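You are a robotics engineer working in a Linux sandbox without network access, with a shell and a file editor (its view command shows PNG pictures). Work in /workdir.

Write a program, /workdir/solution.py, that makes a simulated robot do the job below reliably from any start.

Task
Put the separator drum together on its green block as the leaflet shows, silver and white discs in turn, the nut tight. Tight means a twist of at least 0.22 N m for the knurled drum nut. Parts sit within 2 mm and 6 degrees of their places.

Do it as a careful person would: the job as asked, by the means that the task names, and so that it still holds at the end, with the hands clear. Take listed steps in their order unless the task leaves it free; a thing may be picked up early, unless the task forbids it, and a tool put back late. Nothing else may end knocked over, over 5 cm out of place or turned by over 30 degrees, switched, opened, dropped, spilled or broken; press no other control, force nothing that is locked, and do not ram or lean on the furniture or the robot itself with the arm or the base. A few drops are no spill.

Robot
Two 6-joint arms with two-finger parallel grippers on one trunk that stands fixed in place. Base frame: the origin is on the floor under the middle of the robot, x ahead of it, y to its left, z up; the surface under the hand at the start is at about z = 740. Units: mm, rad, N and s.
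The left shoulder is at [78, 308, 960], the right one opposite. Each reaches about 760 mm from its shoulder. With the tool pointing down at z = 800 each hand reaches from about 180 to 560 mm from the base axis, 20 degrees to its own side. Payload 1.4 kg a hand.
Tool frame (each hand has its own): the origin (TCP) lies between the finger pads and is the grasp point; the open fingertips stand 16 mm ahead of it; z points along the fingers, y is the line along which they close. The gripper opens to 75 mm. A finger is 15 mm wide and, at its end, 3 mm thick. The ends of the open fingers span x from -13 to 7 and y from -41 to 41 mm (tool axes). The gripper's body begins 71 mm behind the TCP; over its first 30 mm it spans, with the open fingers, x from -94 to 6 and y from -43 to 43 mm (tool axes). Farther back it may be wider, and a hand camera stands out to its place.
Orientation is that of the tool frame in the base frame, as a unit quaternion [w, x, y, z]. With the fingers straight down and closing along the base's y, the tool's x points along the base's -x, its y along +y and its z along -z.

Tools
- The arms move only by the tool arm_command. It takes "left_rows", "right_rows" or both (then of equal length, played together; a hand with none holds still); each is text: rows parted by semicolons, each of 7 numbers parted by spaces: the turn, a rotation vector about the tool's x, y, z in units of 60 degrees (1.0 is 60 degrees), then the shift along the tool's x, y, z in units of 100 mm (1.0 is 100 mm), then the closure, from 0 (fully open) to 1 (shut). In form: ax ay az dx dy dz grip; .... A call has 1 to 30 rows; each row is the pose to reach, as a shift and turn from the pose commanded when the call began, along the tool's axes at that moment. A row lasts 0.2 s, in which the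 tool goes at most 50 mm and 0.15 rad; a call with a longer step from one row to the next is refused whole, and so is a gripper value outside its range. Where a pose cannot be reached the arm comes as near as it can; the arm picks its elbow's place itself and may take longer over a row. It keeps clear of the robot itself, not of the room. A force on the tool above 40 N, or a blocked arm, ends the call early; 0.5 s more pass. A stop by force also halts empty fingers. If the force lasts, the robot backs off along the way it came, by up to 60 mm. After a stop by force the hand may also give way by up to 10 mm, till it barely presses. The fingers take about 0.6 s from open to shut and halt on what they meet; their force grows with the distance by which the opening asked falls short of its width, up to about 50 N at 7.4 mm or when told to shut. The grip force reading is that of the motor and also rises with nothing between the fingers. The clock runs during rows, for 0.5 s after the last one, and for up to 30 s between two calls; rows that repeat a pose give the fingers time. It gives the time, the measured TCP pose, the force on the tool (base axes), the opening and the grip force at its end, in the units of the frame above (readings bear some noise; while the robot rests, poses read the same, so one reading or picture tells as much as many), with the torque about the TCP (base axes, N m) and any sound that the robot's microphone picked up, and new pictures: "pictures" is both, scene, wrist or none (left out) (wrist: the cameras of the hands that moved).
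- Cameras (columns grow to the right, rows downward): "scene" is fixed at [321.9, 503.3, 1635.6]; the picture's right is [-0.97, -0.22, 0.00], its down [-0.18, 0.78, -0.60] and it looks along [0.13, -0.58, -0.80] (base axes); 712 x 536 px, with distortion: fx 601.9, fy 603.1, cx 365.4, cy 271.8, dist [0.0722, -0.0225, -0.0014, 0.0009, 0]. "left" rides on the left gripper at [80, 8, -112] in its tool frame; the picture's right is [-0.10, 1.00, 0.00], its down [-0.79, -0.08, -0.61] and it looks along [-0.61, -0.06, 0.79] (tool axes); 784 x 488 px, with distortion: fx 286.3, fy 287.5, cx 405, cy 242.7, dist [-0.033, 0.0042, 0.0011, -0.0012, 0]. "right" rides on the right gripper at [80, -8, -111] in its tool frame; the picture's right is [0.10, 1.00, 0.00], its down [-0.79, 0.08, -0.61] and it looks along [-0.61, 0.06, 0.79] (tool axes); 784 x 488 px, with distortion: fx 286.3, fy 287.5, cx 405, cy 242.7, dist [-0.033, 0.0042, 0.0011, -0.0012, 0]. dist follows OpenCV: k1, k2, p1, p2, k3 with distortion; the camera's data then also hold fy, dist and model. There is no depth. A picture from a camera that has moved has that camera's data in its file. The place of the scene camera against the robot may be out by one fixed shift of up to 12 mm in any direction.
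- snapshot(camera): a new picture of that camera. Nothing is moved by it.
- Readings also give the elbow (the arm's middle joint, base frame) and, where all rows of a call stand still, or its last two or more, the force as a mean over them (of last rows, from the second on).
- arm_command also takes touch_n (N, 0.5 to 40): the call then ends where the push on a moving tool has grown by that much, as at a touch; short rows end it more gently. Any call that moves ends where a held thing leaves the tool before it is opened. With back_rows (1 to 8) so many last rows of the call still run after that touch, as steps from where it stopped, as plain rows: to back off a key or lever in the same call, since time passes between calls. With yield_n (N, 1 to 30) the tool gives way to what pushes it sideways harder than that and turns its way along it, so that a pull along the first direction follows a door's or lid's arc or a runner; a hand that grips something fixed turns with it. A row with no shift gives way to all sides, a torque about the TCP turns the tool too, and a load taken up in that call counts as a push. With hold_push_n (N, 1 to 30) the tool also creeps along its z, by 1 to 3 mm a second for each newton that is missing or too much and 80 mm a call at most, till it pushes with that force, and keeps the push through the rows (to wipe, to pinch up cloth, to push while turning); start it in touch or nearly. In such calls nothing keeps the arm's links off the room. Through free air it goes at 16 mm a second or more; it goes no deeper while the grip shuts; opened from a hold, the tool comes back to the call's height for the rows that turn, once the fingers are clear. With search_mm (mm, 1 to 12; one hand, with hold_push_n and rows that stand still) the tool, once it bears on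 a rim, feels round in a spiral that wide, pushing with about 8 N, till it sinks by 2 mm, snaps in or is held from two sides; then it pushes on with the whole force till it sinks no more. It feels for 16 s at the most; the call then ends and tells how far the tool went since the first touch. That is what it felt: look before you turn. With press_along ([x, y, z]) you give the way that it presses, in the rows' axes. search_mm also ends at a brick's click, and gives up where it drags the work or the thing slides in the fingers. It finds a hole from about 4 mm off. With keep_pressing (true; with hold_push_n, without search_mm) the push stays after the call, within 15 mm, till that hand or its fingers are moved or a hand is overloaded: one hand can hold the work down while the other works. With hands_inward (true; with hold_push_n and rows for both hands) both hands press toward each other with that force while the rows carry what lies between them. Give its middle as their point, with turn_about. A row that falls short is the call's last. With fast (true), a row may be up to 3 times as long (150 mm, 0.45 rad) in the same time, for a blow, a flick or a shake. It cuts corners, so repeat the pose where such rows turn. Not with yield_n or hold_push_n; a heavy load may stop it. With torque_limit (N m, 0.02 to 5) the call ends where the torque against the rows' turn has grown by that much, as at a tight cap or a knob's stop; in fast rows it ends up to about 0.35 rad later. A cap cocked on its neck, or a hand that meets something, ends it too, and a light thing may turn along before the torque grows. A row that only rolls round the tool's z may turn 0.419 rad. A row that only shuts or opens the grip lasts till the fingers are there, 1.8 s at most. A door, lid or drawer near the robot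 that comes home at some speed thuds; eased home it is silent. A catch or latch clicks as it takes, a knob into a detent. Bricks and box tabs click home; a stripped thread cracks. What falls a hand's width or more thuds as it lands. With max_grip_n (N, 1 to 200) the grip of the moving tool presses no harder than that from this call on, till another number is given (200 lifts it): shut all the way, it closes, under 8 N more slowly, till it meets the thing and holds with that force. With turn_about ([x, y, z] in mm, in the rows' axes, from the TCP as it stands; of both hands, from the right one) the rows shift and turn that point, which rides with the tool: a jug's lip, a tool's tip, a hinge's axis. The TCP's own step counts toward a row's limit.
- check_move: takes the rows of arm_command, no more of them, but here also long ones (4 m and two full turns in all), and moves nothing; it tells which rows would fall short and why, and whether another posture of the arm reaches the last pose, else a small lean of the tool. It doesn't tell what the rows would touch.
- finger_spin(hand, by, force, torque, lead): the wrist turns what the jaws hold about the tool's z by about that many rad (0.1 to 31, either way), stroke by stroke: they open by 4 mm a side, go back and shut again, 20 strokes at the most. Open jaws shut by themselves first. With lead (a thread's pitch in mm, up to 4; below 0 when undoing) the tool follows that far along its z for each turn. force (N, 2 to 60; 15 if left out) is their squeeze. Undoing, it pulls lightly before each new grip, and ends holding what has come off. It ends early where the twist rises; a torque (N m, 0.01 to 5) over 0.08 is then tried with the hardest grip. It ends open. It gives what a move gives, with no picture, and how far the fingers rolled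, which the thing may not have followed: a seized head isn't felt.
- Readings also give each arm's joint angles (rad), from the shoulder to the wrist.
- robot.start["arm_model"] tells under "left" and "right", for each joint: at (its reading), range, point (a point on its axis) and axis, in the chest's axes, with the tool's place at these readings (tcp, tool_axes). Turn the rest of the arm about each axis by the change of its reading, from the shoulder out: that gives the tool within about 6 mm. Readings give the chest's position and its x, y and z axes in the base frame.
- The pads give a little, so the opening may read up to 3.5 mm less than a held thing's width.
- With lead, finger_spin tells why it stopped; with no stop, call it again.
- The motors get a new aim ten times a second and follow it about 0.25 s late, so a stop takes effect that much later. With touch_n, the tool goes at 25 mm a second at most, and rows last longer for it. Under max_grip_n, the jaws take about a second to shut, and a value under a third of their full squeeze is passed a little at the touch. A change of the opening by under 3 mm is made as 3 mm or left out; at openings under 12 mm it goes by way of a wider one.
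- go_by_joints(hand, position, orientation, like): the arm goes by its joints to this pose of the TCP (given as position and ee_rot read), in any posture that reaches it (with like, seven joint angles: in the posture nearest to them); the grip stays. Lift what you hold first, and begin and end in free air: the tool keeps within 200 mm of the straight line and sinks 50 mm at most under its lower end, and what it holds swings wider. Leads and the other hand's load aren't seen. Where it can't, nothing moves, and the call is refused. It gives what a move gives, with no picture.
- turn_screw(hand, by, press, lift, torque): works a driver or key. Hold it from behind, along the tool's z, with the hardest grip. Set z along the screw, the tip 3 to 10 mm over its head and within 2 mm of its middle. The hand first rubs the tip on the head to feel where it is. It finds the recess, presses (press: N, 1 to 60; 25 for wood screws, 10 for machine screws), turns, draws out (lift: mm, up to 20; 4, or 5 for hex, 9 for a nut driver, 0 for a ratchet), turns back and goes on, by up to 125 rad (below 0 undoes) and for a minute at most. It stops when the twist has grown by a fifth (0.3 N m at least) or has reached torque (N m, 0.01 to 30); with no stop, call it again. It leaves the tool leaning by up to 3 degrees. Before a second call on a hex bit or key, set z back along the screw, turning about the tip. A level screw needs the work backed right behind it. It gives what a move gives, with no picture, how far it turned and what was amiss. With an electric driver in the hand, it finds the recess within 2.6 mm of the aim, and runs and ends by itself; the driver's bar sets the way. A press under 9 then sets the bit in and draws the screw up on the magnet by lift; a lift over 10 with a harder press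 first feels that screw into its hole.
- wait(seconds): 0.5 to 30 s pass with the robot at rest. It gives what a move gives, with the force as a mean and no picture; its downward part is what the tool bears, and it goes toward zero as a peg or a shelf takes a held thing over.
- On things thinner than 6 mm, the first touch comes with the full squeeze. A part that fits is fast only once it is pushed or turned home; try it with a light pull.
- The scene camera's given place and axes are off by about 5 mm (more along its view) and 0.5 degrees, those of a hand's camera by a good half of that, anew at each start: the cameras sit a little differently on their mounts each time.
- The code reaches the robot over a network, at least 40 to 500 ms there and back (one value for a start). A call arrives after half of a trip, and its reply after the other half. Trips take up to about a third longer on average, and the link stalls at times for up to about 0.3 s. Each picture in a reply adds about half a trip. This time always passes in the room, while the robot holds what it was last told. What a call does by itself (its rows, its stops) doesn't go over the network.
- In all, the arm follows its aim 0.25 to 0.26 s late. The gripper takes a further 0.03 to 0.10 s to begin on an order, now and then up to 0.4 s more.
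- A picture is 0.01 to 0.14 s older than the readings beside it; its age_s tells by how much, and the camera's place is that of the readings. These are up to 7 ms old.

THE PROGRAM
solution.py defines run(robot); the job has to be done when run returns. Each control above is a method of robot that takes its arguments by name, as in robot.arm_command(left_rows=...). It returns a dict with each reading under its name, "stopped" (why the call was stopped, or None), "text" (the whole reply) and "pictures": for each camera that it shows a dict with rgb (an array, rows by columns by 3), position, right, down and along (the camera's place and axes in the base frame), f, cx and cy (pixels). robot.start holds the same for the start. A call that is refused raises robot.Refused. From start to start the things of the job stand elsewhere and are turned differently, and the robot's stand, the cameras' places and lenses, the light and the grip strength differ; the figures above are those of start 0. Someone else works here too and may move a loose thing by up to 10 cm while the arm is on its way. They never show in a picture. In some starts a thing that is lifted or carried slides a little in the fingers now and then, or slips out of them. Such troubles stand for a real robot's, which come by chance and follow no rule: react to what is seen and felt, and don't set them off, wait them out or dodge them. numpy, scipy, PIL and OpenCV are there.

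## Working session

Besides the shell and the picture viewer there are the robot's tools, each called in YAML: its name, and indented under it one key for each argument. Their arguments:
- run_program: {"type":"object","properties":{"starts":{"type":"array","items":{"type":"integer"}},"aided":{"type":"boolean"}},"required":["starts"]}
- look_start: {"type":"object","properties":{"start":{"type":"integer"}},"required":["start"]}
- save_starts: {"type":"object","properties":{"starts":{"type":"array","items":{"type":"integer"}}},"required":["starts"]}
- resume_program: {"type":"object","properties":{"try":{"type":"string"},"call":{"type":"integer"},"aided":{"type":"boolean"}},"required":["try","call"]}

Start 0 reads:
t: 0.0
left_position: [286.8, 422.5, 958.0]
left_ee_rot: [-0.009, -0.008, 1.0, 0.0]
left_force: [-0.4, 0.9, -0.2]
left_moment: [0.01, -0.01, 0.06]
left_opening: 75.0
left_grasp_force: 0.0
left_joint angles: [-0.422, 0.115, 0.0, 1.794, 1.248, 1.578, -0.407]
left_elbow: [106.1, 321.0, 1222.0]
right_position: [312.6, -240.2, 960.3]
right_ee_rot: [-0.001, -0.004, 1.0, 0.006]
right_force: [0.5, 0.1, -0.4]
right_moment: [0.01, -0.02, 0.01]
right_opening: 75.0
right_grasp_force: 0.0
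right_joint angles: [0.194, 0.119, 0.0, 1.778, 1.243, 1.559, 0.185]
right_elbow: [110.2, -290.1, 1222.0]
chest position: [-0.1, 0.0, 960.2]
chest axes: [[1.0, -0.0002, 0.0], [0.0002, 1.0, 0.0], [0.0, 0.0, 1.0]]
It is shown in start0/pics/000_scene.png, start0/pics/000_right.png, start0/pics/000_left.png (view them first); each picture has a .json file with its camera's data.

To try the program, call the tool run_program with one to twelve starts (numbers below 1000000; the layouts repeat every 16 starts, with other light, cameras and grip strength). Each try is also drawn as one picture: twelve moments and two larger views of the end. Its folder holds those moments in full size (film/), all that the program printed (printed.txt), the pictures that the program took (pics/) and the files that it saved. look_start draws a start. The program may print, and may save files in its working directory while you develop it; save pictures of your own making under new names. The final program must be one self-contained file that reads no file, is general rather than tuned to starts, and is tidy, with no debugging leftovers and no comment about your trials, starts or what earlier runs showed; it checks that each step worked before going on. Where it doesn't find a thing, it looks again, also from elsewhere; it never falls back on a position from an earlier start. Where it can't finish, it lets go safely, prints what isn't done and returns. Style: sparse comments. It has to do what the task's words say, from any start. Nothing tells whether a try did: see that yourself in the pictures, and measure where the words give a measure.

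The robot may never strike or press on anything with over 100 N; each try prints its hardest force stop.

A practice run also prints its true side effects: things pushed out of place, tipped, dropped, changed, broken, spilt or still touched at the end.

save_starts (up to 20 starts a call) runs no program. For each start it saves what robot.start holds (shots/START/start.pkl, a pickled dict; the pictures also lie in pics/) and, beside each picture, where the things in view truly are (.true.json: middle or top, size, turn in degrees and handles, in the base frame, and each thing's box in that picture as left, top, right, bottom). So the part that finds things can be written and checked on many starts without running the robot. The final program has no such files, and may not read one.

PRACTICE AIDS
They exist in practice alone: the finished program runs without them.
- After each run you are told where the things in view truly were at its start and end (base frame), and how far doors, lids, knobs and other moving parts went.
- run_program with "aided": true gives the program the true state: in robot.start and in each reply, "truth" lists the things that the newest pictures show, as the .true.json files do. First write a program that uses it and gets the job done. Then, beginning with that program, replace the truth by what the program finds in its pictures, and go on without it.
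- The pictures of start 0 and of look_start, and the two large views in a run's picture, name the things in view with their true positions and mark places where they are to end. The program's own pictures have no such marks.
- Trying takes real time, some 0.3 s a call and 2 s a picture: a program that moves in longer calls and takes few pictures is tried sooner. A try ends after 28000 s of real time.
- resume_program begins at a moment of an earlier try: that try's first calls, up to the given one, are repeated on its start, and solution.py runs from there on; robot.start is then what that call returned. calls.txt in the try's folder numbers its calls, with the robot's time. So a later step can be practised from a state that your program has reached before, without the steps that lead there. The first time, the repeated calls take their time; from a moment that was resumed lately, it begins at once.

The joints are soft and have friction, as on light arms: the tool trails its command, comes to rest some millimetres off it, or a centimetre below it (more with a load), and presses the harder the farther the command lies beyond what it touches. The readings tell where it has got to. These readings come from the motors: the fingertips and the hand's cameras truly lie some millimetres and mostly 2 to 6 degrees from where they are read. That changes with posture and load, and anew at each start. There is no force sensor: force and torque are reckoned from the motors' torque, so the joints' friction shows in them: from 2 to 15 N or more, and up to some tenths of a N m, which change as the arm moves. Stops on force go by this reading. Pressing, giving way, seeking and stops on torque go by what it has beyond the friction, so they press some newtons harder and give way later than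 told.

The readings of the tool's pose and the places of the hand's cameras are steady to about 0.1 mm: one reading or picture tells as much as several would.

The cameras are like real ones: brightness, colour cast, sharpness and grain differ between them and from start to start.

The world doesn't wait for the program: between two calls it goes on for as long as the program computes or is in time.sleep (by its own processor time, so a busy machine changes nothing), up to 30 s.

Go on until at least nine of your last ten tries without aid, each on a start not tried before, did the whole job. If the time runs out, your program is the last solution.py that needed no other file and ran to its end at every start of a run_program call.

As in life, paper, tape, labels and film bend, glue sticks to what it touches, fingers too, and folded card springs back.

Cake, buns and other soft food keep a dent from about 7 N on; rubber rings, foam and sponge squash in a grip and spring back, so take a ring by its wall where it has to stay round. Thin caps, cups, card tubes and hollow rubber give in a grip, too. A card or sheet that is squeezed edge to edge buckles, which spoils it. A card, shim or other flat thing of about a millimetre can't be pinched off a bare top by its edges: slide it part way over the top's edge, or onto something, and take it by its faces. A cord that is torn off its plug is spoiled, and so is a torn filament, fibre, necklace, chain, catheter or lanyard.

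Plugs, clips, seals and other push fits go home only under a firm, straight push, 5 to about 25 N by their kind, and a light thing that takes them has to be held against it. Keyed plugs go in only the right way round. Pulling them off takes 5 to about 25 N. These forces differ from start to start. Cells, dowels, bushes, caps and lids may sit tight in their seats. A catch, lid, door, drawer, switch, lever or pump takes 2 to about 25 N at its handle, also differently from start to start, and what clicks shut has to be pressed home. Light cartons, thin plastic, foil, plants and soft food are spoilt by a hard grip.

```bash
cd /workdir; ls -laR . | head -50; cat start0/pics/*.json; nproc; free -g; python3 -V
```

```text
.:
total 16
drwxr-xr-x  4 agent agent 4096 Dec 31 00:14 .
drwxr-xr-x 22 root  root  4096 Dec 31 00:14 ..
drwxr-xr-x  2 agent agent 4096 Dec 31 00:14 pics
drwxr-xr-x  3 agent agent 4096 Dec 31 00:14 start0

./pics:
total 8
drwxr-xr-x 2 agent agent 4096 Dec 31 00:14 .
drwxr-xr-x 4 agent agent 4096 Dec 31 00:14 ..

./start0:
total 12
drwxr-xr-x 3 agent agent 4096 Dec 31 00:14 .
drwxr-xr-x 4 agent agent 4096 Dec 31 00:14 ..
drwxr-xr-x 2 agent agent 4096 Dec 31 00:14 pics

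./start0/pics:
total 1504
drwxr-xr-x 2 agent agent   4096 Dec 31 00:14 .
drwxr-xr-x 3 agent agent   4096 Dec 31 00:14 ..
-rw-r--r-- 1 agent agent    276 Jan  1  1970 000_left.json
-rw-r--r-- 1 agent agent 507631 Jan  1  1970 000_left.png
-rw-r--r-- 1 agent agent    274 Jan  1  1970 000_right.json
-rw-r--r-- 1 agent agent 507822 Jan  1  1970 000_right.png
-rw-r--r-- 1 agent agent    276 Jan  1  1970 000_scene.json
-rw-r--r-- 1 agent agent 503479 Jan  1  1970 000_scene.png
{"position": [208.9, 428.4, 1070.9], "right": [0.0814, 0.9967, -0.0011], "down": [0.7987, -0.0645, 0.5983], "along": [0.5962, -0.0496, -0.8013], "f": 286.3, "cx": 405.0, "cy": 242.7, "fy": 287.5, "dist": [-0.033, 0.0042, 0.0011, -0.0012, 0], "model": "radial", "age_s": 0.048}{"position": [232.6, -249.7, 1070.1], "right": [-0.1062, 0.9942, 0.0115], "down": [0.7868, 0.0771, 0.6124], "along": [0.608, 0.0741, -0.7905], "f": 286.3, "cx": 405.0, "cy": 242.7, "fy": 287.5, "dist": [-0.033, 0.0042, 0.0011, -0.0012, 0], "model": "radial", "age_s": 0.037}{"position": [321.9, 503.3, 1635.6], "right": [-0.9748, -0.2232, 0.0], "down": [-0.1792, 0.7825, -0.5963], "along": [0.1331, -0.5813, -0.8027], "f": 601.9, "cx": 365.4, "cy": 271.8, "fy": 603.1, "dist": [0.0722, -0.0225, -0.0014, 0.0009, 0], "model": "radial", "age_s": 0.039}2
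               total        used        free      shared  buff/cache   available
Mem:               3           0           3           0           0           3
Swap:              0           0           0
Python 3.13.15
```

View /workdir/start0/pics/000_scene.png

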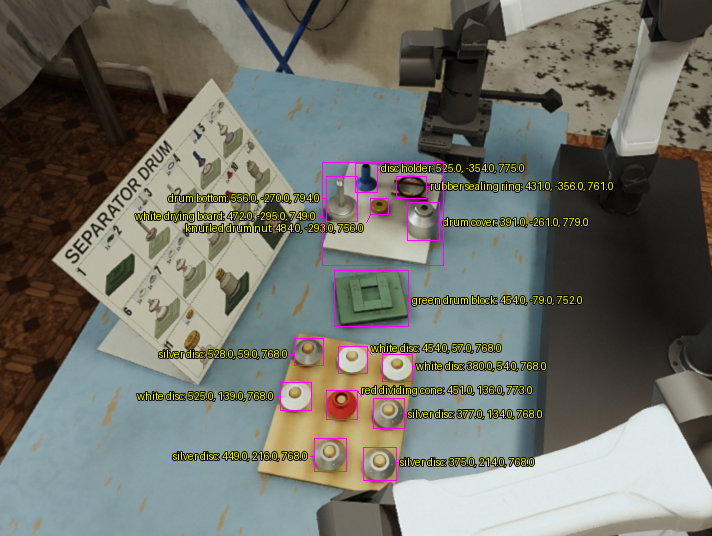

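View /workdir/start0/pics/000_right.png

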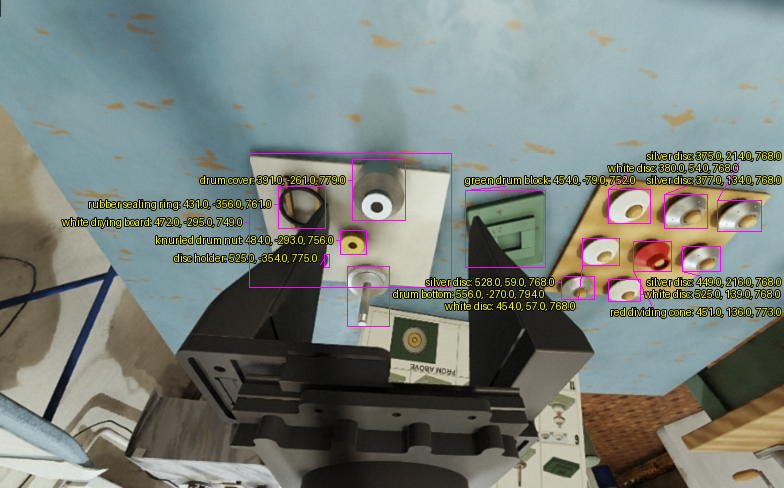

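View /workdir/start0/pics/000_left.png

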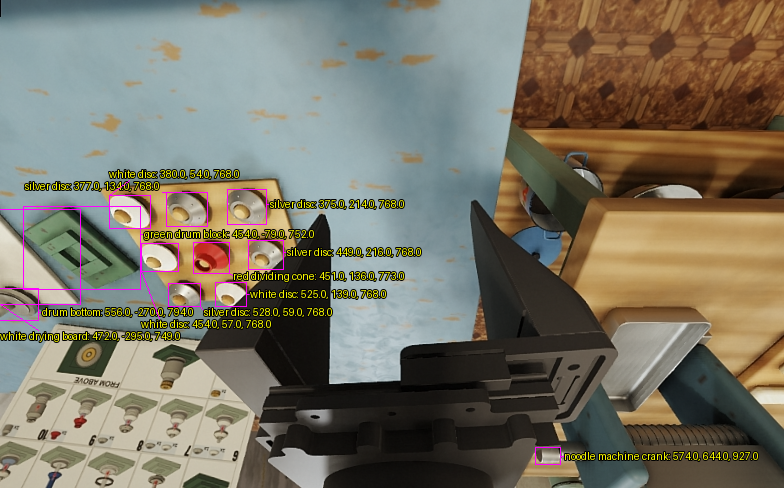

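save_starts:
  starts: [0,1,2,3,4,5,6,7,8,9,10,11,12,13,14,15]

```text
shots/0: start.pkl, pics/000_scene.true.json, pics/000_right.true.json, pics/000_left.true.json
shots/1: start.pkl, pics/000_scene.true.json, pics/000_right.true.json, pics/000_left.true.json
shots/2: start.pkl, pics/000_scene.true.json, pics/000_right.true.json, pics/000_left.true.json
shots/3: start.pkl, pics/000_scene.true.json, pics/000_right.true.json, pics/000_left.true.json
shots/4: start.pkl, pics/000_scene.true.json, pics/000_right.true.json, pics/000_left.true.json
shots/5: start.pkl, pics/000_scene.true.json, pics/000_right.true.json, pics/000_left.true.json
shots/6: start.pkl, pics/000_scene.true.json, pics/000_right.true.json, pics/000_left.true.json
shots/7: start.pkl, pics/000_scene.true.json, pics/000_right.true.json, pics/000_left.true.json
shots/8: start.pkl, pics/000_scene.true.json, pics/000_right.true.json, pics/000_left.true.json
shots/9: start.pkl, pics/000_scene.true.json, pics/000_right.true.json, pics/000_left.true.json
shots/10: start.pkl, pics/000_scene.true.json, pics/000_right.true.json, pics/000_left.true.json
shots/11: start.pkl, pics/000_scene.true.json, pics/000_right.true.json, pics/000_left.true.json
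shots/12: start.pkl, pics/000_scene.true.json, pics/000_right.true.json, pics/000_left.true.json
shots/13: start.pkl, pics/000_scene.true.json, pics/000_right.true.json, pics/000_left.true.json
shots/14: start.pkl, pics/000_scene.true.json, pics/000_right.true.json, pics/000_left.true.json
shots/15: start.pkl, pics/000_scene.true.json, pics/000_right.true.json, pics/000_left.true.json
```

```bash
cd /workdir; ls shots/0 shots/0/pics; cat shots/0/pics/000_scene.true.json; echo; python3 -c "
import pickle
d=pickle.load(open('shots/0/start.pkl','rb'))
for k,v in d.items():
    if k=='pictures':
        for c,p in v.items(): print(c,{a:(b if a!='rgb' else b.shape) for a,b in p.items()})
    else: print(k,':',v)
"; pip list 2>/dev/null
```

```text
shots/0:
pics
start.pkl

shots/0/pics:
000_left.json
000_left.png
000_left.true.json
000_right.json
000_right.png
000_right.true.json
000_scene.json
000_scene.png
000_scene.true.json
{"time_s": 0.0, "things": [{"name": "green drum block", "centre": [454.0, -79.0, 752.0], "size": [120.0, 100.0, 24.0], "yaw": -158.0, "tilt": 0, "foot_top_z": [740.0, 764.0], "box": [334, 270, 408, 326]}, {"name": "drum bottom", "centre": [556.0, -270.0, 794.0], "size": [64.0, 64.0, 89.0], "yaw": -19.0, "tilt": 0, "foot_top_z": [750.0, 839.0], "box": [326, 176, 357, 221]}, {"name": "rubber sealing ring", "centre": [431.0, -356.0, 761.0], "size": [59.0, 59.0, 4.0], "yaw": 1.0, "tilt": 0, "foot_top_z": [759.0, 763.0], "box": [396, 176, 426, 198]}, {"name": "disc holder", "centre": [525.0, -354.0, 775.0], "size": [46.0, 44.0, 50.0], "yaw": 1.0, "tilt": 0, "foot_top_z": [750.0, 800.0], "box": [355, 163, 377, 192]}, {"name": "silver disc", "centre": [377.0, 134.0, 768.0], "size": [48.0, 47.0, 12.0], "yaw": 2.0, "tilt": 0, "foot_top_z": [762.0, 774.0], "box":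 [373, 398, 404, 428]}, {"name": "white disc", "centre": [380.0, 54.0, 768.0], "size": [48.0, 47.0, 12.0], "yaw": 2.0, "tilt": 0, "foot_top_z": [762.0, 774.0], "box": [382, 354, 412, 381]}, {"name": "silver disc", "centre": [449.0, 216.0, 768.0], "size": [48.0, 47.0, 12.0], "yaw": 2.0, "tilt": 0, "foot_top_z": [762.0, 774.0], "box": [314, 438, 346, 471]}, {"name": "white disc", "centre": [525.0, 139.0, 768.0], "size": [48.0, 47.0, 12.0], "yaw": 2.0, "tilt": 0, "foot_top_z": [762.0, 774.0], "box": [280, 382, 311, 410]}, {"name": "silver disc", "centre": [528.0, 59.0, 768.0], "size": [48.0, 47.0, 12.0], "yaw": 2.0, "tilt": 0, "foot_top_z": [762.0, 774.0], "box": [294, 338, 323, 365]}, {"name": "white disc", "centre": [454.0, 57.0, 768.0], "size": [48.0, 47.0, 12.0], "yaw": 2.0, "tilt": 0, "foot_top_z": [762.0, 774.0], "box": [338, 346, 367, 373]}, {"name": "silver disc", "centre": [375.0, 214.0, 768.0], "size": [48.0, 47.0, 12.0], "yaw": 2.0, "tilt": 0, "foot_top_z": [762.0, 774.0], "box": [363, 447, 396, 480]}, {"name": "red dividing cone", "centre": [451.0, 136.0, 773.0], "size": [48.0, 47.0, 22.0], "yaw": 2.0, "tilt": 0, "foot_top_z": [762.0, 784.0], "box": [326, 390, 357, 419]}, {"name": "drum cover", "centre": [391.0, -261.0, 779.0], "size": [59.0, 59.0, 58.0], "yaw": -64.0, "tilt": 0, "foot_top_z": [750.0, 808.0], "box": [407, 202, 439, 240]}, {"name": "knurled drum nut", "centre": [484.0, -293.0, 756.0], "size": [35.0, 35.0, 13.0], "yaw": 1.0, "tilt": 0, "foot_top_z": [750.0, 763.0], "box": [370, 198, 388, 214]}, {"name": "white drying board", "centre": [472.0, -295.0, 749.0], "size": [200.0, 240.0, 19.0], "yaw": 1.0, "tilt": 0, "foot_top_z": [740.0, 759.0], "box": [322, 162, 443, 265]}, {"name": "noodle machine crank", "centre": [574.0, 644.0, 927.0], "handles": [[574.0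, 526.0, 865.0]], "moves": "turns", "axis": [0.0, -1.0, 0.0], "pivot": [574.0, 579.0, 945.0], "now": 0.0, "shut_open": [0.0, 360.0]}]}
stopped : None
text : t: 0.0
left_position: [286.8, 422.5, 958.0]
left_ee_rot: [-0.009, -0.008, 1.0, 0.0]
left_force: [-0.4, 0.9, -0.2]
left_moment: [0.01, -0.01, 0.06]
left_opening: 75.0
left_grasp_force: 0.0
left_joint angles: [-0.422, 0.115, 0.0, 1.794, 1.248, 1.578, -0.407]
left_elbow: [106.1, 321.0, 1222.0]
right_position: [312.6, -240.2, 960.3]
right_ee_rot: [-0.001, -0.004, 1.0, 0.006]
right_force: [0.5, 0.1, -0.4]
right_moment: [0.01, -0.02, 0.01]
right_opening: 75.0
right_grasp_force: 0.0
right_joint angles: [0.194, 0.119, 0.0, 1.778, 1.243, 1.559, 0.185]
right_elbow: [110.2, -290.1, 1222.0]
chest position: [-0.1, 0.0, 960.2]
chest axes: [[1.0, -0.0002, 0.0], [0.0002, 1.0, 0.0], [0.0, 0.0, 1.0]]
t : 0.0
left_position : [286.8, 422.5, 958.0]
left_ee_rot : [-0.009, -0.008, 1.0, 0.0]
left_force : [-0.4, 0.9, -0.2]
left_moment : [0.01, -0.01, 0.06]
left_opening : 75.0
left_grasp_force : 0.0
left_joint angles : [-0.422, 0.115, 0.0, 1.794, 1.248, 1.578, -0.407]
left_elbow : [106.1, 321.0, 1222.0]
right_position : [312.6, -240.2, 960.3]
right_ee_rot : [-0.001, -0.004, 1.0, 0.006]
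right_force : [0.5, 0.1, -0.4]
right_moment : [0.01, -0.02, 0.01]
right_opening : 75.0
right_grasp_force : 0.0
right_joint angles : [0.194, 0.119, 0.0, 1.778, 1.243, 1.559, 0.185]
right_elbow : [110.2, -290.1, 1222.0]
chest position : [-0.1, 0.0, 960.2]
chest axes : [[1.0, -0.0002, 0.0], [0.0002, 1.0, 0.0], [0.0, 0.0, 1.0]]
scene {'position': array([ 321.9,  503.3, 1635.6]), 'right': array([-0.9748, -0.2232,  0.    ]), 'down': array([-0.1792,  0.7825, -0.5963]), 'along': array([ 0.1331, -0.5813, -0.8027]), 'f': 601.9, 'cx': 365.4, 'cy': 271.8, 'fy': 603.1, 'dist': array([ 0.0722, -0.0225, -0.0014,  0.0009,  0.    ]), 'model': 'radial', 'age_s': 0.039, 'rgb': (536, 712, 3)}
right {'position': array([ 232.6, -249.7, 1070.1]), 'right': array([-0.1062,  0.9942,  0.0115]), 'down': array([0.7868, 0.0771, 0.6124]), 'along': array([ 0.608 ,  0.0741, -0.7905]), 'f': 286.3, 'cx': 405.0, 'cy': 242.7, 'fy': 287.5, 'dist': array([-0.033 ,  0.0042,  0.0011, -0.0012,  0.    ]), 'model': 'radial', 'age_s': 0.037, 'rgb': (488, 784, 3)}
left {'position': array([ 208.9,  428.4, 1070.9]), 'right': array([ 0.0814,  0.9967, -0.0011]), 'down': array([ 0.7987, -0.0645,  0.5983]), 'along': array([ 0.5962, -0.0496, -0.8013]), 'f': 286.3, 'cx': 405.0, 'cy': 242.7, 'fy': 287.5, 'dist': array([-0.033 ,  0.0042,  0.0011, -0.0012,  0.    ]), 'model': 'radial', 'age_s': 0.048, 'rgb': (488, 784, 3)}
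arm_model : {'left': {'at': [-0.42272, 0.11519, 0.0, 1.79367, 1.24861, 1.5783, -0.40719], 'range': [[-2.58309, 3.01942], [-1.53589, 2.05949], [0.0, 0.0], [0.03491, 3.05433], [-1.53589, 1.53589], [0.03491, 3.10669], [-2.05949, 2.05949]], 'point': [[60.0, 300.0, -40.9], [78.3, 308.2, 0.0], [78.3, 308.2, 0.0], [105.9, 320.6, 262.3], [334.9, 423.6, 237.6], [369.8, 439.3, 163.0], [333.2, 423.1, 128.3]], 'axis': [[0.0, 0.0, -1.0], [-0.4102, 0.912, 0.0], [0.0, 0.0, 0.0], [-0.4102, 0.912, 0.0], [-0.4102, 0.912, 0.0], [0.9119, 0.4101, -0.0158], [0.0175, -0.0004, 0.9998]], 'slides': [False, False, False, False, False, False, False], 'tcp': [286.9, 422.5, -1.9], 'tool_axes': [[-0.9997, -0.0154, 0.0175], [-0.0154, 0.9999, 0.0007], [-0.0175, 0.0004, -0.9998]]}, 'right': {'at': [0.19408, 0.11798, 0.0, 1.77936, 1.24337, 1.5591, 0.18588], 'range': [[-2.58309, 3.01942], [-1.53589, 2.05949], [0.0, 0.0], [0.03491, 3.05433], [-1.53589, 1.53589], [0.03491, 3.10669], [-2.05949, 2.05949]], 'point': [[60.0, -300.0, -40.9], [79.6, -296.1, 0.0], [79.6, -296.1, 0.0], [110.1, -290.1, 262.2], [356.7, -241.6, 240.4], [395.5, -234.0, 166.5], [356.7, -241.2, 131.1]], 'axis': [[0.0, 0.0, 1.0], [-0.1929, 0.9812, 0.0], [0.0, 0.0, 0.0], [-0.1929, 0.9812, 0.0], [-0.1929, 0.9812, 0.0], [-0.9812, -0.1929, -0.0009], [-0.0013, 0.0116, -0.9999]], 'slides': [False, False, False, False, False, False, False], 'tcp': [312.5, -240.1, 0.2], 'tool_axes': [[-1.0, -0.0083, 0.0012], [-0.0083, 0.9999, 0.0116], [-0.0013, 0.0116, -0.9999]]}}
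```

```bash
cd /workdir; pip list 2>/dev/null; python3 -c "
import cv2,scipy,numpy;print(cv2.__version__,scipy.__version__,numpy.__version__)
import pickle,numpy as np
ims=[]
for s in range(16):
    d=pickle.load(open(f'shots/{s}/start.pkl','rb'))
    ims.append(d['pictures']['scene']['rgb'][:,:,::-1])
    print(s,[ (c,p['rgb'].shape,p['f'],np.round(p['position'])) for c,p in d['pictures'].items()], d['left_position'],d['right_position'])
import os
os.makedirs('v',exist_ok=True)
for k in range(4):
    g=[cv2.resize(i,(712,536)) for i in ims[4*k:4*k+4]]
    cv2.imwrite(f'v/sc{k}.png',np.vstack([np.hstack(g[:2]),np.hstack(g[2:])]))
"
python3 - <<'E'
import json
for s in range(16):
    t={}
    for c in ['scene','left','right']:
        for th in json.load(open(f'/workdir/shots/{s}/pics/000_{c}.true.json'))['things']:
            t[(th['name'],tuple(th['centre']))]=th
    print('---',s)
    print('; '.join(f"{k[0][:14]} {[int(x) for x in k[1]]} {[int(x) for x in v.get('size',[])]} y{v.get('yaw')}" for k,v in t.items()))
E
```

```text
4.12.0 1.16.1 2.3.5
0 [('scene', (536, 712, 3), 601.9, array([ 322.,  503., 1636.])), ('right', (488, 784, 3), 286.3, array([ 233., -250., 1070.])), ('left', (488, 784, 3), 286.3, array([ 209.,  428., 1071.]))] [286.8, 422.5, 958.0] [312.6, -240.2, 960.3]
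1 [('scene', (536, 712, 3), 719.9, array([ 189., -820., 1056.])), ('right', (488, 784, 3), 286.3, array([ 269., -192., 1071.])), ('left', (488, 784, 3), 286.3, array([ 207.,  432., 1071.]))] [286.6, 424.5, 958.3] [348.8, -182.2, 960.6]
2 [('scene', (536, 712, 3), 575.9, array([ 170.,   62., 1843.])), ('right', (488, 784, 3), 286.3, array([ 208., -429., 1068.])), ('left', (488, 784, 3), 286.3, array([ 201.,  574., 1071.]))] [281.6, 569.2, 959.6] [286.8, -422.6, 956.8]
3 [('scene', (536, 712, 3), 530.7, array([ 178., -509., 1608.])), ('right', (488, 784, 3), 286.3, array([ 208., -435., 1071.])), ('left', (488, 784, 3), 286.3, array([ 264.,  206., 1072.]))] [343.7, 197.3, 961.0] [285.3, -428.8, 958.4]
4 [('scene', (536, 712, 3), 672.9, array([ 180., -579., 1658.])), ('right', (488, 784, 3), 286.3, array([ 158., -501., 1069.])), ('left', (488, 784, 3), 286.3, array([ 204.,  434., 1107.]))] [281.5, 428.3, 993.5] [237.4, -494.5, 958.1]
5 [('scene', (536, 712, 3), 719.9, array([   -9., -1216.,  1948.])), ('right', (488, 784, 3), 286.3, array([ 285., -222., 1070.])), ('left', (488, 784, 3), 286.3, array([ 199.,  450., 1070.]))] [276.9, 442.7, 956.8] [364.8, -211.4, 959.6]
6 [('scene', (536, 712, 3), 624.7, array([ 258.,  118., 1846.])), ('right', (488, 784, 3), 286.3, array([ 177., -479., 1098.])), ('left', (488, 784, 3), 286.3, array([ 190.,  460., 1070.]))] [267.2, 452.3, 956.2] [257.6, -472.7, 988.1]
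7 [('scene', (536, 712, 3), 719.9, array([  70., -239., 2066.])), ('right', (488, 784, 3), 286.3, array([ 269., -194., 1069.])), ('left', (488, 784, 3), 286.3, array([ 206.,  437., 1070.]))] [284.8, 429.9, 956.7] [349.7, -184.8, 959.4]
8 [('scene', (536, 712, 3), 545.4, array([  25., -443., 1653.])), ('right', (488, 784, 3), 286.3, array([ 172., -479., 1117.])), ('left', (488, 784, 3), 286.3, array([ 227.,  139., 1110.]))] [307.1, 129.9, 998.8] [251.5, -472.7, 1006.3]
9 [('scene', (536, 712, 3), 719.9, array([ -679., -2078.,  2279.])), ('right', (488, 784, 3), 286.3, array([ 272., -186., 1071.])), ('left', (488, 784, 3), 286.3, array([ 207.,  437., 1070.]))] [283.9, 429.5, 957.0] [352.1, -176.2, 960.4]
10 [('scene', (536, 712, 3), 719.9, array([-331., -707., 2155.])), ('right', (488, 784, 3), 286.3, array([ 241.,  -93., 1070.])), ('left', (488, 784, 3), 286.3, array([ 167.,  481., 1106.]))] [246.7, 475.4, 994.3] [320.8, -83.6, 960.0]
11 [('scene', (536, 712, 3), 468.6, array([ 109.,  394., 1651.])), ('right', (488, 784, 3), 286.3, array([ 221., -265., 1070.])), ('left', (488, 784, 3), 286.3, array([ 217.,  418., 1124.]))] [296.0, 411.8, 1011.6] [300.7, -254.3, 960.2]
12 [('scene', (536, 712, 3), 569.0, array([ 207.,  -57., 1832.])), ('right', (488, 784, 3), 286.3, array([ 180., -474., 1106.])), ('left', (488, 784, 3), 286.3, array([ 188.,  462., 1113.]))] [266.7, 456.2, 1001.2] [259.8, -467.5, 995.6]
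13 [('scene', (536, 712, 3), 552.3, array([ 278.,  634., 1371.])), ('right', (488, 784, 3), 286.3, array([ 245., -233., 1103.])), ('left', (488, 784, 3), 286.3, array([ 241.,   97., 1074.]))] [319.8, 86.4, 961.9] [325.3, -224.3, 992.3]
14 [('scene', (536, 712, 3), 470.7, array([ 115.,  488., 1596.])), ('right', (488, 784, 3), 286.3, array([ 242., -237., 1111.])), ('left', (488, 784, 3), 286.3, array([ 204.,  435., 1072.]))] [282.4, 429.4, 959.7] [321.3, -227.9, 1000.8]
15 [('scene', (536, 712, 3), 579.6, array([ 230.,  266., 1735.])), ('right', (488, 784, 3), 286.3, array([ 269., -194., 1071.])), ('left', (488, 784, 3), 286.3, array([ 194.,  452., 1070.]))] [272.3, 445.3, 956.9] [348.7, -182.9, 960.5]
--- 0
green drum blo [454, -79, 752] [120, 100, 24] y-158.0; drum bottom [556, -270, 794] [64, 64, 89] y-19.0; rubber sealing [431, -356, 761] [59, 59, 4] y1.0; disc holder [525, -354, 775] [46, 44, 50] y1.0; silver disc [377, 134, 768] [48, 47, 12] y2.0; white disc [380, 54, 768] [48, 47, 12] y2.0; silver disc [449, 216, 768] [48, 47, 12] y2.0; white disc [525, 139, 768] [48, 47, 12] y2.0; silver disc [528, 59, 768] [48, 47, 12] y2.0; white disc [454, 57, 768] [48, 47, 12] y2.0; silver disc [375, 214, 768] [48, 47, 12] y2.0; red dividing c [451, 136, 773] [48, 47, 22] y2.0; drum cover [391, -261, 779] [59, 59, 58] y-64.0; knurled drum n [484, -293, 756] [35, 35, 13] y1.0; white drying b [472, -295, 749] [200, 240, 19] y1.0; noodle machine [574, 644, 927] [] yNone
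--- 1
green drum blo [436, -62, 752] [120, 100, 24] y-2.0; drum bottom [520, -205, 794] [64, 64, 89] y-49.0; rubber sealing [443, -360, 761] [59, 59, 4] y0.0; disc holder [537, -360, 775] [46, 44, 50] y0.0; silver disc [375, 131, 768] [48, 47, 12] y11.0; white disc [390, 52, 768] [48, 47, 12] y11.0; silver disc [432, 223, 768] [48, 47, 12] y11.0; white disc [520, 159, 768] [48, 47, 12] y11.0; silver disc [535, 80, 768] [48, 47, 12] y11.0; white disc [462, 66, 768] [48, 47, 12] y11.0; silver disc [359, 209, 768] [48, 47, 12] y11.0; red dividing c [447, 145, 773] [48, 47, 22] y11.0; drum cover [387, -265, 779] [59, 59, 58] y118.0; knurled drum n [513, -283, 756] [35, 35, 13] y76.0; white drying b [485, -300, 749] [200, 240, 19] y0.0; noodle machine [574, 644, 927] [] yNone
--- 2
green drum blo [445, 75, 752] [120, 100, 24] y-101.0; drum bottom [535, -56, 794] [64, 64, 89] y-30.0; rubber sealing [443, -210, 761] [59, 59, 4] y0.0; disc holder [537, -210, 775] [46, 44, 50] y0.0; silver disc [401, 306, 768] [48, 47, 12] y18.0; white disc [426, 230, 768] [48, 47, 12] y18.0; silver disc [447, 405, 768] [48, 47, 12] y18.0; white disc [542, 352, 768] [48, 47, 12] y18.0; silver disc [567, 276, 768] [48, 47, 12] y18.0; white disc [496, 253, 768] [48, 47, 12] y18.0; silver disc [376, 382, 768] [48, 47, 12] y18.0; red dividing c [471, 329, 773] [48, 47, 22] y18.0; drum cover [439, -88, 779] [59, 59, 58] y0.0; knurled drum n [497, -148, 756] [35, 35, 13] y0.0; peg board [471, 329, 760] [205, 240, 40] y18.0; noodle machine [574, 794, 927] [] yNone
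--- 3
green drum blo [486, 83, 752] [120, 100, 24] y11.0; drum bottom [537, -84, 794] [64, 64, 89] y12.0; rubber sealing [443, -210, 761] [59, 59, 4] y0.0; disc holder [537, -210, 775] [46, 44, 50] y0.0; silver disc [370, 302, 768] [48, 47, 12] y-3.0; white disc [366, 222, 768] [48, 47, 12] y-3.0; silver disc [449, 377, 768] [48, 47, 12] y-3.0; white disc [518, 293, 768] [48, 47, 12] y-3.0; silver disc [513, 213, 768] [48, 47, 12] y-3.0; white disc [439, 218, 768] [48, 47, 12] y-3.0; silver disc [375, 382, 768] [48, 47, 12] y-3.0; red dividing c [444, 298, 773] [48, 47, 22] y-3.0; drum cover [391, -88, 779] [59, 59, 58] y95.0; knurled drum n [497, -148, 756] [35, 35, 13] y0.0; peg board [444, 298, 760] [205, 240, 40] y-3.0; white drying b [485, -150, 749] [200, 240, 19] y0.0
--- 4
green drum blo [537, -83, 752] [120, 100, 24] y153.0; drum bottom [617, -224, 794] [64, 64, 89] y176.0; rubber sealing [493, -360, 761] [59, 59, 4] y0.0; disc holder [587, -360, 775] [46, 44, 50] y0.0; silver disc [417, 163, 768] [48, 47, 12] y-2.0; white disc [414, 83, 768] [48, 47, 12] y-2.0; silver disc [493, 240, 768] [48, 47, 12] y-2.0; white disc [564, 158, 768] [48, 47, 12] y-2.0; silver disc [562, 78, 768] [48, 47, 12] y-2.0; white disc [488, 80, 768] [48, 47, 12] y-2.0; silver disc [420, 243, 768] [48, 47, 12] y-2.0; red dividing c [491, 160, 773] [48, 47, 22] y-2.0; drum cover [461, -273, 779] [59, 59, 58] y178.0; knurled drum n [560, -307, 756] [35, 35, 13] y-175.0; peg board [491, 160, 760] [205, 240, 40] y-2.0; noodle machine [624, 644, 927] [] yNone
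--- 5
green drum blo [508, -23, 752] [120, 100, 24] y-86.0; drum bottom [529, -177, 794] [64, 64, 89] y16.0; rubber sealing [444, -310, 761] [59, 59, 4] y4.0; disc holder [434, -242, 775] [46, 44, 50] y-177.0; silver disc [406, 194, 768] [48, 47, 12] y10.0; white disc [419, 116, 768] [48, 47, 12] y10.0; silver disc [465, 286, 768] [48, 47, 12] y10.0; white disc [551, 220, 768] [48, 47, 12] y10.0; silver disc [565, 141, 768] [48, 47, 12] y10.0; white disc [492, 128, 768] [48, 47, 12] y10.0; silver disc [392, 273, 768] [48, 47, 12] y10.0; red dividing c [479, 207, 773] [48, 47, 22] y10.0; drum cover [445, -403, 769] [59, 59, 58] y-3.0; knurled drum n [538, -267, 756] [35, 35, 13] y-149.0; white drying b [482, -247, 749] [200, 240, 19] y4.0; peg board [479, 207, 760] [205, 240, 40] y10.0
--- 6
green drum blo [497, -37, 752] [120, 100, 24] y-83.0; drum bottom [632, 15, 784] [64, 64, 89] y92.0; rubber sealing [493, -310, 761] [59, 59, 4] y0.0; disc holder [587, -310, 775] [46, 44, 50] y0.0; silver disc [446, 222, 768] [48, 47, 12] y-4.0; white disc [441, 142, 768] [48, 47, 12] y-4.0; silver disc [525, 297, 768] [48, 47, 12] y-4.0; white disc [594, 212, 768] [48, 47, 12] y-4.0; silver disc [588, 132, 768] [48, 47, 12] y-4.0; white disc [514, 137, 768] [48, 47, 12] y-4.0; silver disc [451, 302, 768] [48, 47, 12] y-4.0; red dividing c [520, 217, 773] [48, 47, 22] y-4.0; drum cover [489, -188, 779] [59, 59, 58] y0.0; knurled drum n [547, -248, 756] [35, 35, 13] y0.0; peg board [520, 217, 760] [205, 240, 40] y-4.0; white drying b [535, -250, 749] [200, 240, 19] y0.0
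--- 7
green drum blo [456, -82, 752] [120, 100, 24] y-92.0; drum bottom [537, -234, 794] [64, 64, 89] y12.0; rubber sealing [443, -360, 761] [59, 59, 4] y0.0; disc holder [537, -360, 775] [46, 44, 50] y0.0; silver disc [385, 157, 768] [48, 47, 12] y7.0; white disc [395, 78, 768] [48, 47, 12] y7.0; silver disc [448, 246, 768] [48, 47, 12] y7.0; white disc [531, 177, 768] [48, 47, 12] y7.0; silver disc [542, 97, 768] [48, 47, 12] y7.0; white disc [468, 88, 768] [48, 47, 12] y7.0; silver disc [374, 237, 768] [48, 47, 12] y7.0; red dividing c [458, 167, 773] [48, 47, 22] y7.0; drum cover [439, -238, 779] [59, 59, 58] y0.0; knurled drum n [497, -298, 756] [35, 35, 13] y0.0; white drying b [485, -300, 749] [200, 240, 19] y0.0; noodle machine [574, 644, 927] [] yNone
--- 8
green drum blo [516, -34, 752] [120, 100, 24] y-36.0; drum bottom [537, -184, 794] [64, 64, 89] y12.0; rubber sealing [443, -310, 761] [59, 59, 4] y0.0; disc holder [537, -310, 775] [46, 44, 50] y0.0; silver disc [363, 209, 768] [48, 47, 12] y3.0; white disc [367, 129, 768] [48, 47, 12] y3.0; silver disc [433, 293, 768] [48, 47, 12] y3.0; white disc [511, 217, 768] [48, 47, 12] y3.0; silver disc [515, 137, 768] [48, 47, 12] y3.0; white disc [441, 133, 768] [48, 47, 12] y3.0; silver disc [359, 289, 768] [48, 47, 12] y3.0; red dividing c [437, 213, 773] [48, 47, 22] y3.0; drum cover [419, -214, 779] [59, 59, 58] y75.0; knurled drum n [497, -248, 756] [35, 35, 13] y0.0; peg board [437, 213, 760] [205, 240, 40] y3.0; white drying b [485, -250, 749] [200, 240, 19] y0.0
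--- 9
green drum blo [464, -71, 752] [120, 100, 24] y-89.0; drum bottom [515, -204, 794] [64, 64, 89] y105.0; rubber sealing [443, -360, 761] [59, 59, 4] y0.0; disc holder [537, -360, 775] [46, 44, 50] y0.0; silver disc [381, 156, 768] [48, 47, 12] y-2.0; white disc [378, 76, 768] [48, 47, 12] y-2.0; silver disc [458, 233, 768] [48, 47, 12] y-2.0; white disc [529, 151, 768] [48, 47, 12] y-2.0; silver disc [526, 71, 768] [48, 47, 12] y-2.0; white disc [452, 74, 768] [48, 47, 12] y-2.0; silver disc [384, 236, 768] [48, 47, 12] y-2.0; red dividing c [455, 154, 773] [48, 47, 22] y-2.0; drum cover [402, -238, 779] [59, 59, 58] y-140.0; knurled drum n [497, -298, 756] [35, 35, 13] y0.0; white drying b [485, -300, 749] [200, 240, 19] y0.0; noodle machine [574, 644, 927] [] yNone
--- 10
green drum blo [502, 73, 752] [120, 100, 24] y-86.0; drum bottom [529, -55, 794] [64, 64, 89] y-120.0; rubber sealing [443, -210, 761] [59, 59, 4] y0.0; disc holder [537, -210, 775] [46, 44, 50] y0.0; silver disc [408, 298, 768] [48, 47, 12] y-9.0; white disc [396, 219, 768] [48, 47, 12] y-9.0; silver disc [493, 366, 768] [48, 47, 12] y-9.0; white disc [554, 276, 768] [48, 47, 12] y-9.0; silver disc [542, 197, 768] [48, 47, 12] y-9.0; white disc [469, 208, 768] [48, 47, 12] y-9.0; silver disc [420, 377, 768] [48, 47, 12] y-9.0; red dividing c [481, 287, 773] [48, 47, 22] y-9.0; drum cover [445, -304, 774] [59, 59, 58] y71.0; knurled drum n [497, -148, 756] [35, 35, 13] y0.0; white drying b [485, -150, 749] [200, 240, 19] y0.0; peg board [481, 287, 760] [205, 240, 40] y-9.0
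--- 11
green drum blo [511, -120, 752] [120, 100, 24] y149.0; drum bottom [544, -256, 794] [64, 64, 89] y-65.0; rubber sealing [443, -410, 761] [59, 59, 4] y0.0; disc holder [537, -410, 775] [46, 44, 50] y0.0; silver disc [400, 135, 768] [48, 47, 12] y-8.0; white disc [389, 56, 768] [48, 47, 12] y-8.0; silver disc [484, 204, 768] [48, 47, 12] y-8.0; white disc [547, 115, 768] [48, 47, 12] y-8.0; silver disc [536, 35, 768] [48, 47, 12] y-8.0; white disc [462, 46, 768] [48, 47, 12] y-8.0; silver disc [411, 214, 768] [48, 47, 12] y-8.0; red dividing c [473, 125, 773] [48, 47, 22] y-8.0; drum cover [358, -296, 774] [59, 59, 58] y7.0; knurled drum n [529, -342, 756] [35, 35, 13] y148.0; white drying b [485, -350, 749] [200, 240, 19] y0.0; noodle machine [574, 594, 927] [] yNone
--- 12
green drum blo [512, -9, 752] [120, 100, 24] y-93.0; drum bottom [535, -170, 794] [64, 64, 89] y14.0; rubber sealing [446, -300, 761] [59, 59, 4] y2.0; disc holder [540, -296, 775] [46, 44, 50] y2.0; silver disc [367, 244, 768] [48, 47, 12] y-18.0; white disc [343, 168, 768] [48, 47, 12] y-18.0; silver disc [462, 297, 768] [48, 47, 12] y-18.0; white disc [508, 198, 768] [48, 47, 12] y-18.0; silver disc [483, 122, 768] [48, 47, 12] y-18.0; white disc [413, 145, 768] [48, 47, 12] y-18.0; silver disc [392, 320, 768] [48, 47, 12] y-18.0; red dividing c [438, 221, 773] [48, 47, 22] y-18.0; drum cover [420, -199, 779] [59, 59, 58] y-7.0; knurled drum n [498, -236, 756] [35, 35, 13] y2.0; peg board [438, 221, 760] [205, 240, 40] y-18.0; noodle machine [574, 694, 927] [] yNone
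--- 13
green drum blo [433, -105, 752] [120, 100, 24] y-180.0; drum bottom [570, -289, 794] [64, 64, 89] y-87.0; rubber sealing [443, -360, 761] [59, 59, 4] y0.0; disc holder [537, -360, 775] [46, 44, 50] y0.0; silver disc [372, 189, 768] [48, 47, 12] y-17.0; white disc [349, 112, 768] [48, 47, 12] y-17.0; silver disc [465, 244, 768] [48, 47, 12] y-17.0; white disc [514, 147, 768] [48, 47, 12] y-17.0; silver disc [491, 70, 768] [48, 47, 12] y-17.0; white disc [420, 91, 768] [48, 47, 12] y-17.0; silver disc [394, 265, 768] [48, 47, 12] y-17.0; red dividing c [443, 168, 773] [48, 47, 22] y-17.0; drum cover [559, -121, 769] [59, 59, 58] y29.0; knurled drum n [428, -249, 756] [35, 35, 13] y-7.0; peg board [443, 168, 760] [205, 240, 40] y-17.0; white drying b [485, -300, 749] [200, 240, 19] y0.0
--- 14
green drum blo [473, -72, 752] [120, 100, 24] y-9.0; drum bottom [596, -142, 784] [64, 64, 89] y-179.0; rubber sealing [493, -360, 761] [59, 59, 4] y0.0; disc holder [587, -360, 775] [46, 44, 50] y0.0; silver disc [419, 148, 768] [48, 47, 12] y17.0; white disc [441, 72, 768] [48, 47, 12] y17.0; silver disc [467, 246, 768] [48, 47, 12] y17.0; white disc [560, 190, 768] [48, 47, 12] y17.0; silver disc [583, 114, 768] [48, 47, 12] y17.0; white disc [512, 93, 768] [48, 47, 12] y17.0; silver disc [396, 225, 768] [48, 47, 12] y17.0; red dividing c [490, 169, 773] [48, 47, 22] y17.0; drum cover [416, -275, 775] [59, 59, 58] y62.0; knurled drum n [517, -279, 756] [35, 35, 13] y-122.0; white drying b [535, -300, 749] [200, 240, 19] y0.0; peg board [490, 169, 760] [205, 240, 40] y17.0
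--- 15
green drum blo [507, -32, 752] [120, 100, 24] y173.0; drum bottom [537, -184, 794] [64, 64, 89] y12.0; rubber sealing [443, -310, 761] [59, 59, 4] y0.0; disc holder [537, -310, 775] [46, 44, 50] y0.0; silver disc [420, 176, 768] [48, 47, 12] y-4.0; white disc [414, 96, 768] [48, 47, 12] y-4.0; silver disc [500, 250, 768] [48, 47, 12] y-4.0; white disc [568, 164, 768] [48, 47, 12] y-4.0; silver disc [562, 85, 768] [48, 47, 12] y-4.0; white disc [488, 90, 768] [48, 47, 12] y-4.0; silver disc [426, 255, 768] [48, 47, 12] y-4.0; red dividing c [494, 170, 773] [48, 47, 22] y-4.0; drum cover [388, -189, 779] [59, 59, 58] y-93.0; knurled drum n [497, -248, 756] [35, 35, 13] y0.0; white drying b [485, -250, 749] [200, 240, 19] y0.0; noodle machine [574, 694, 927] [] yNone
```

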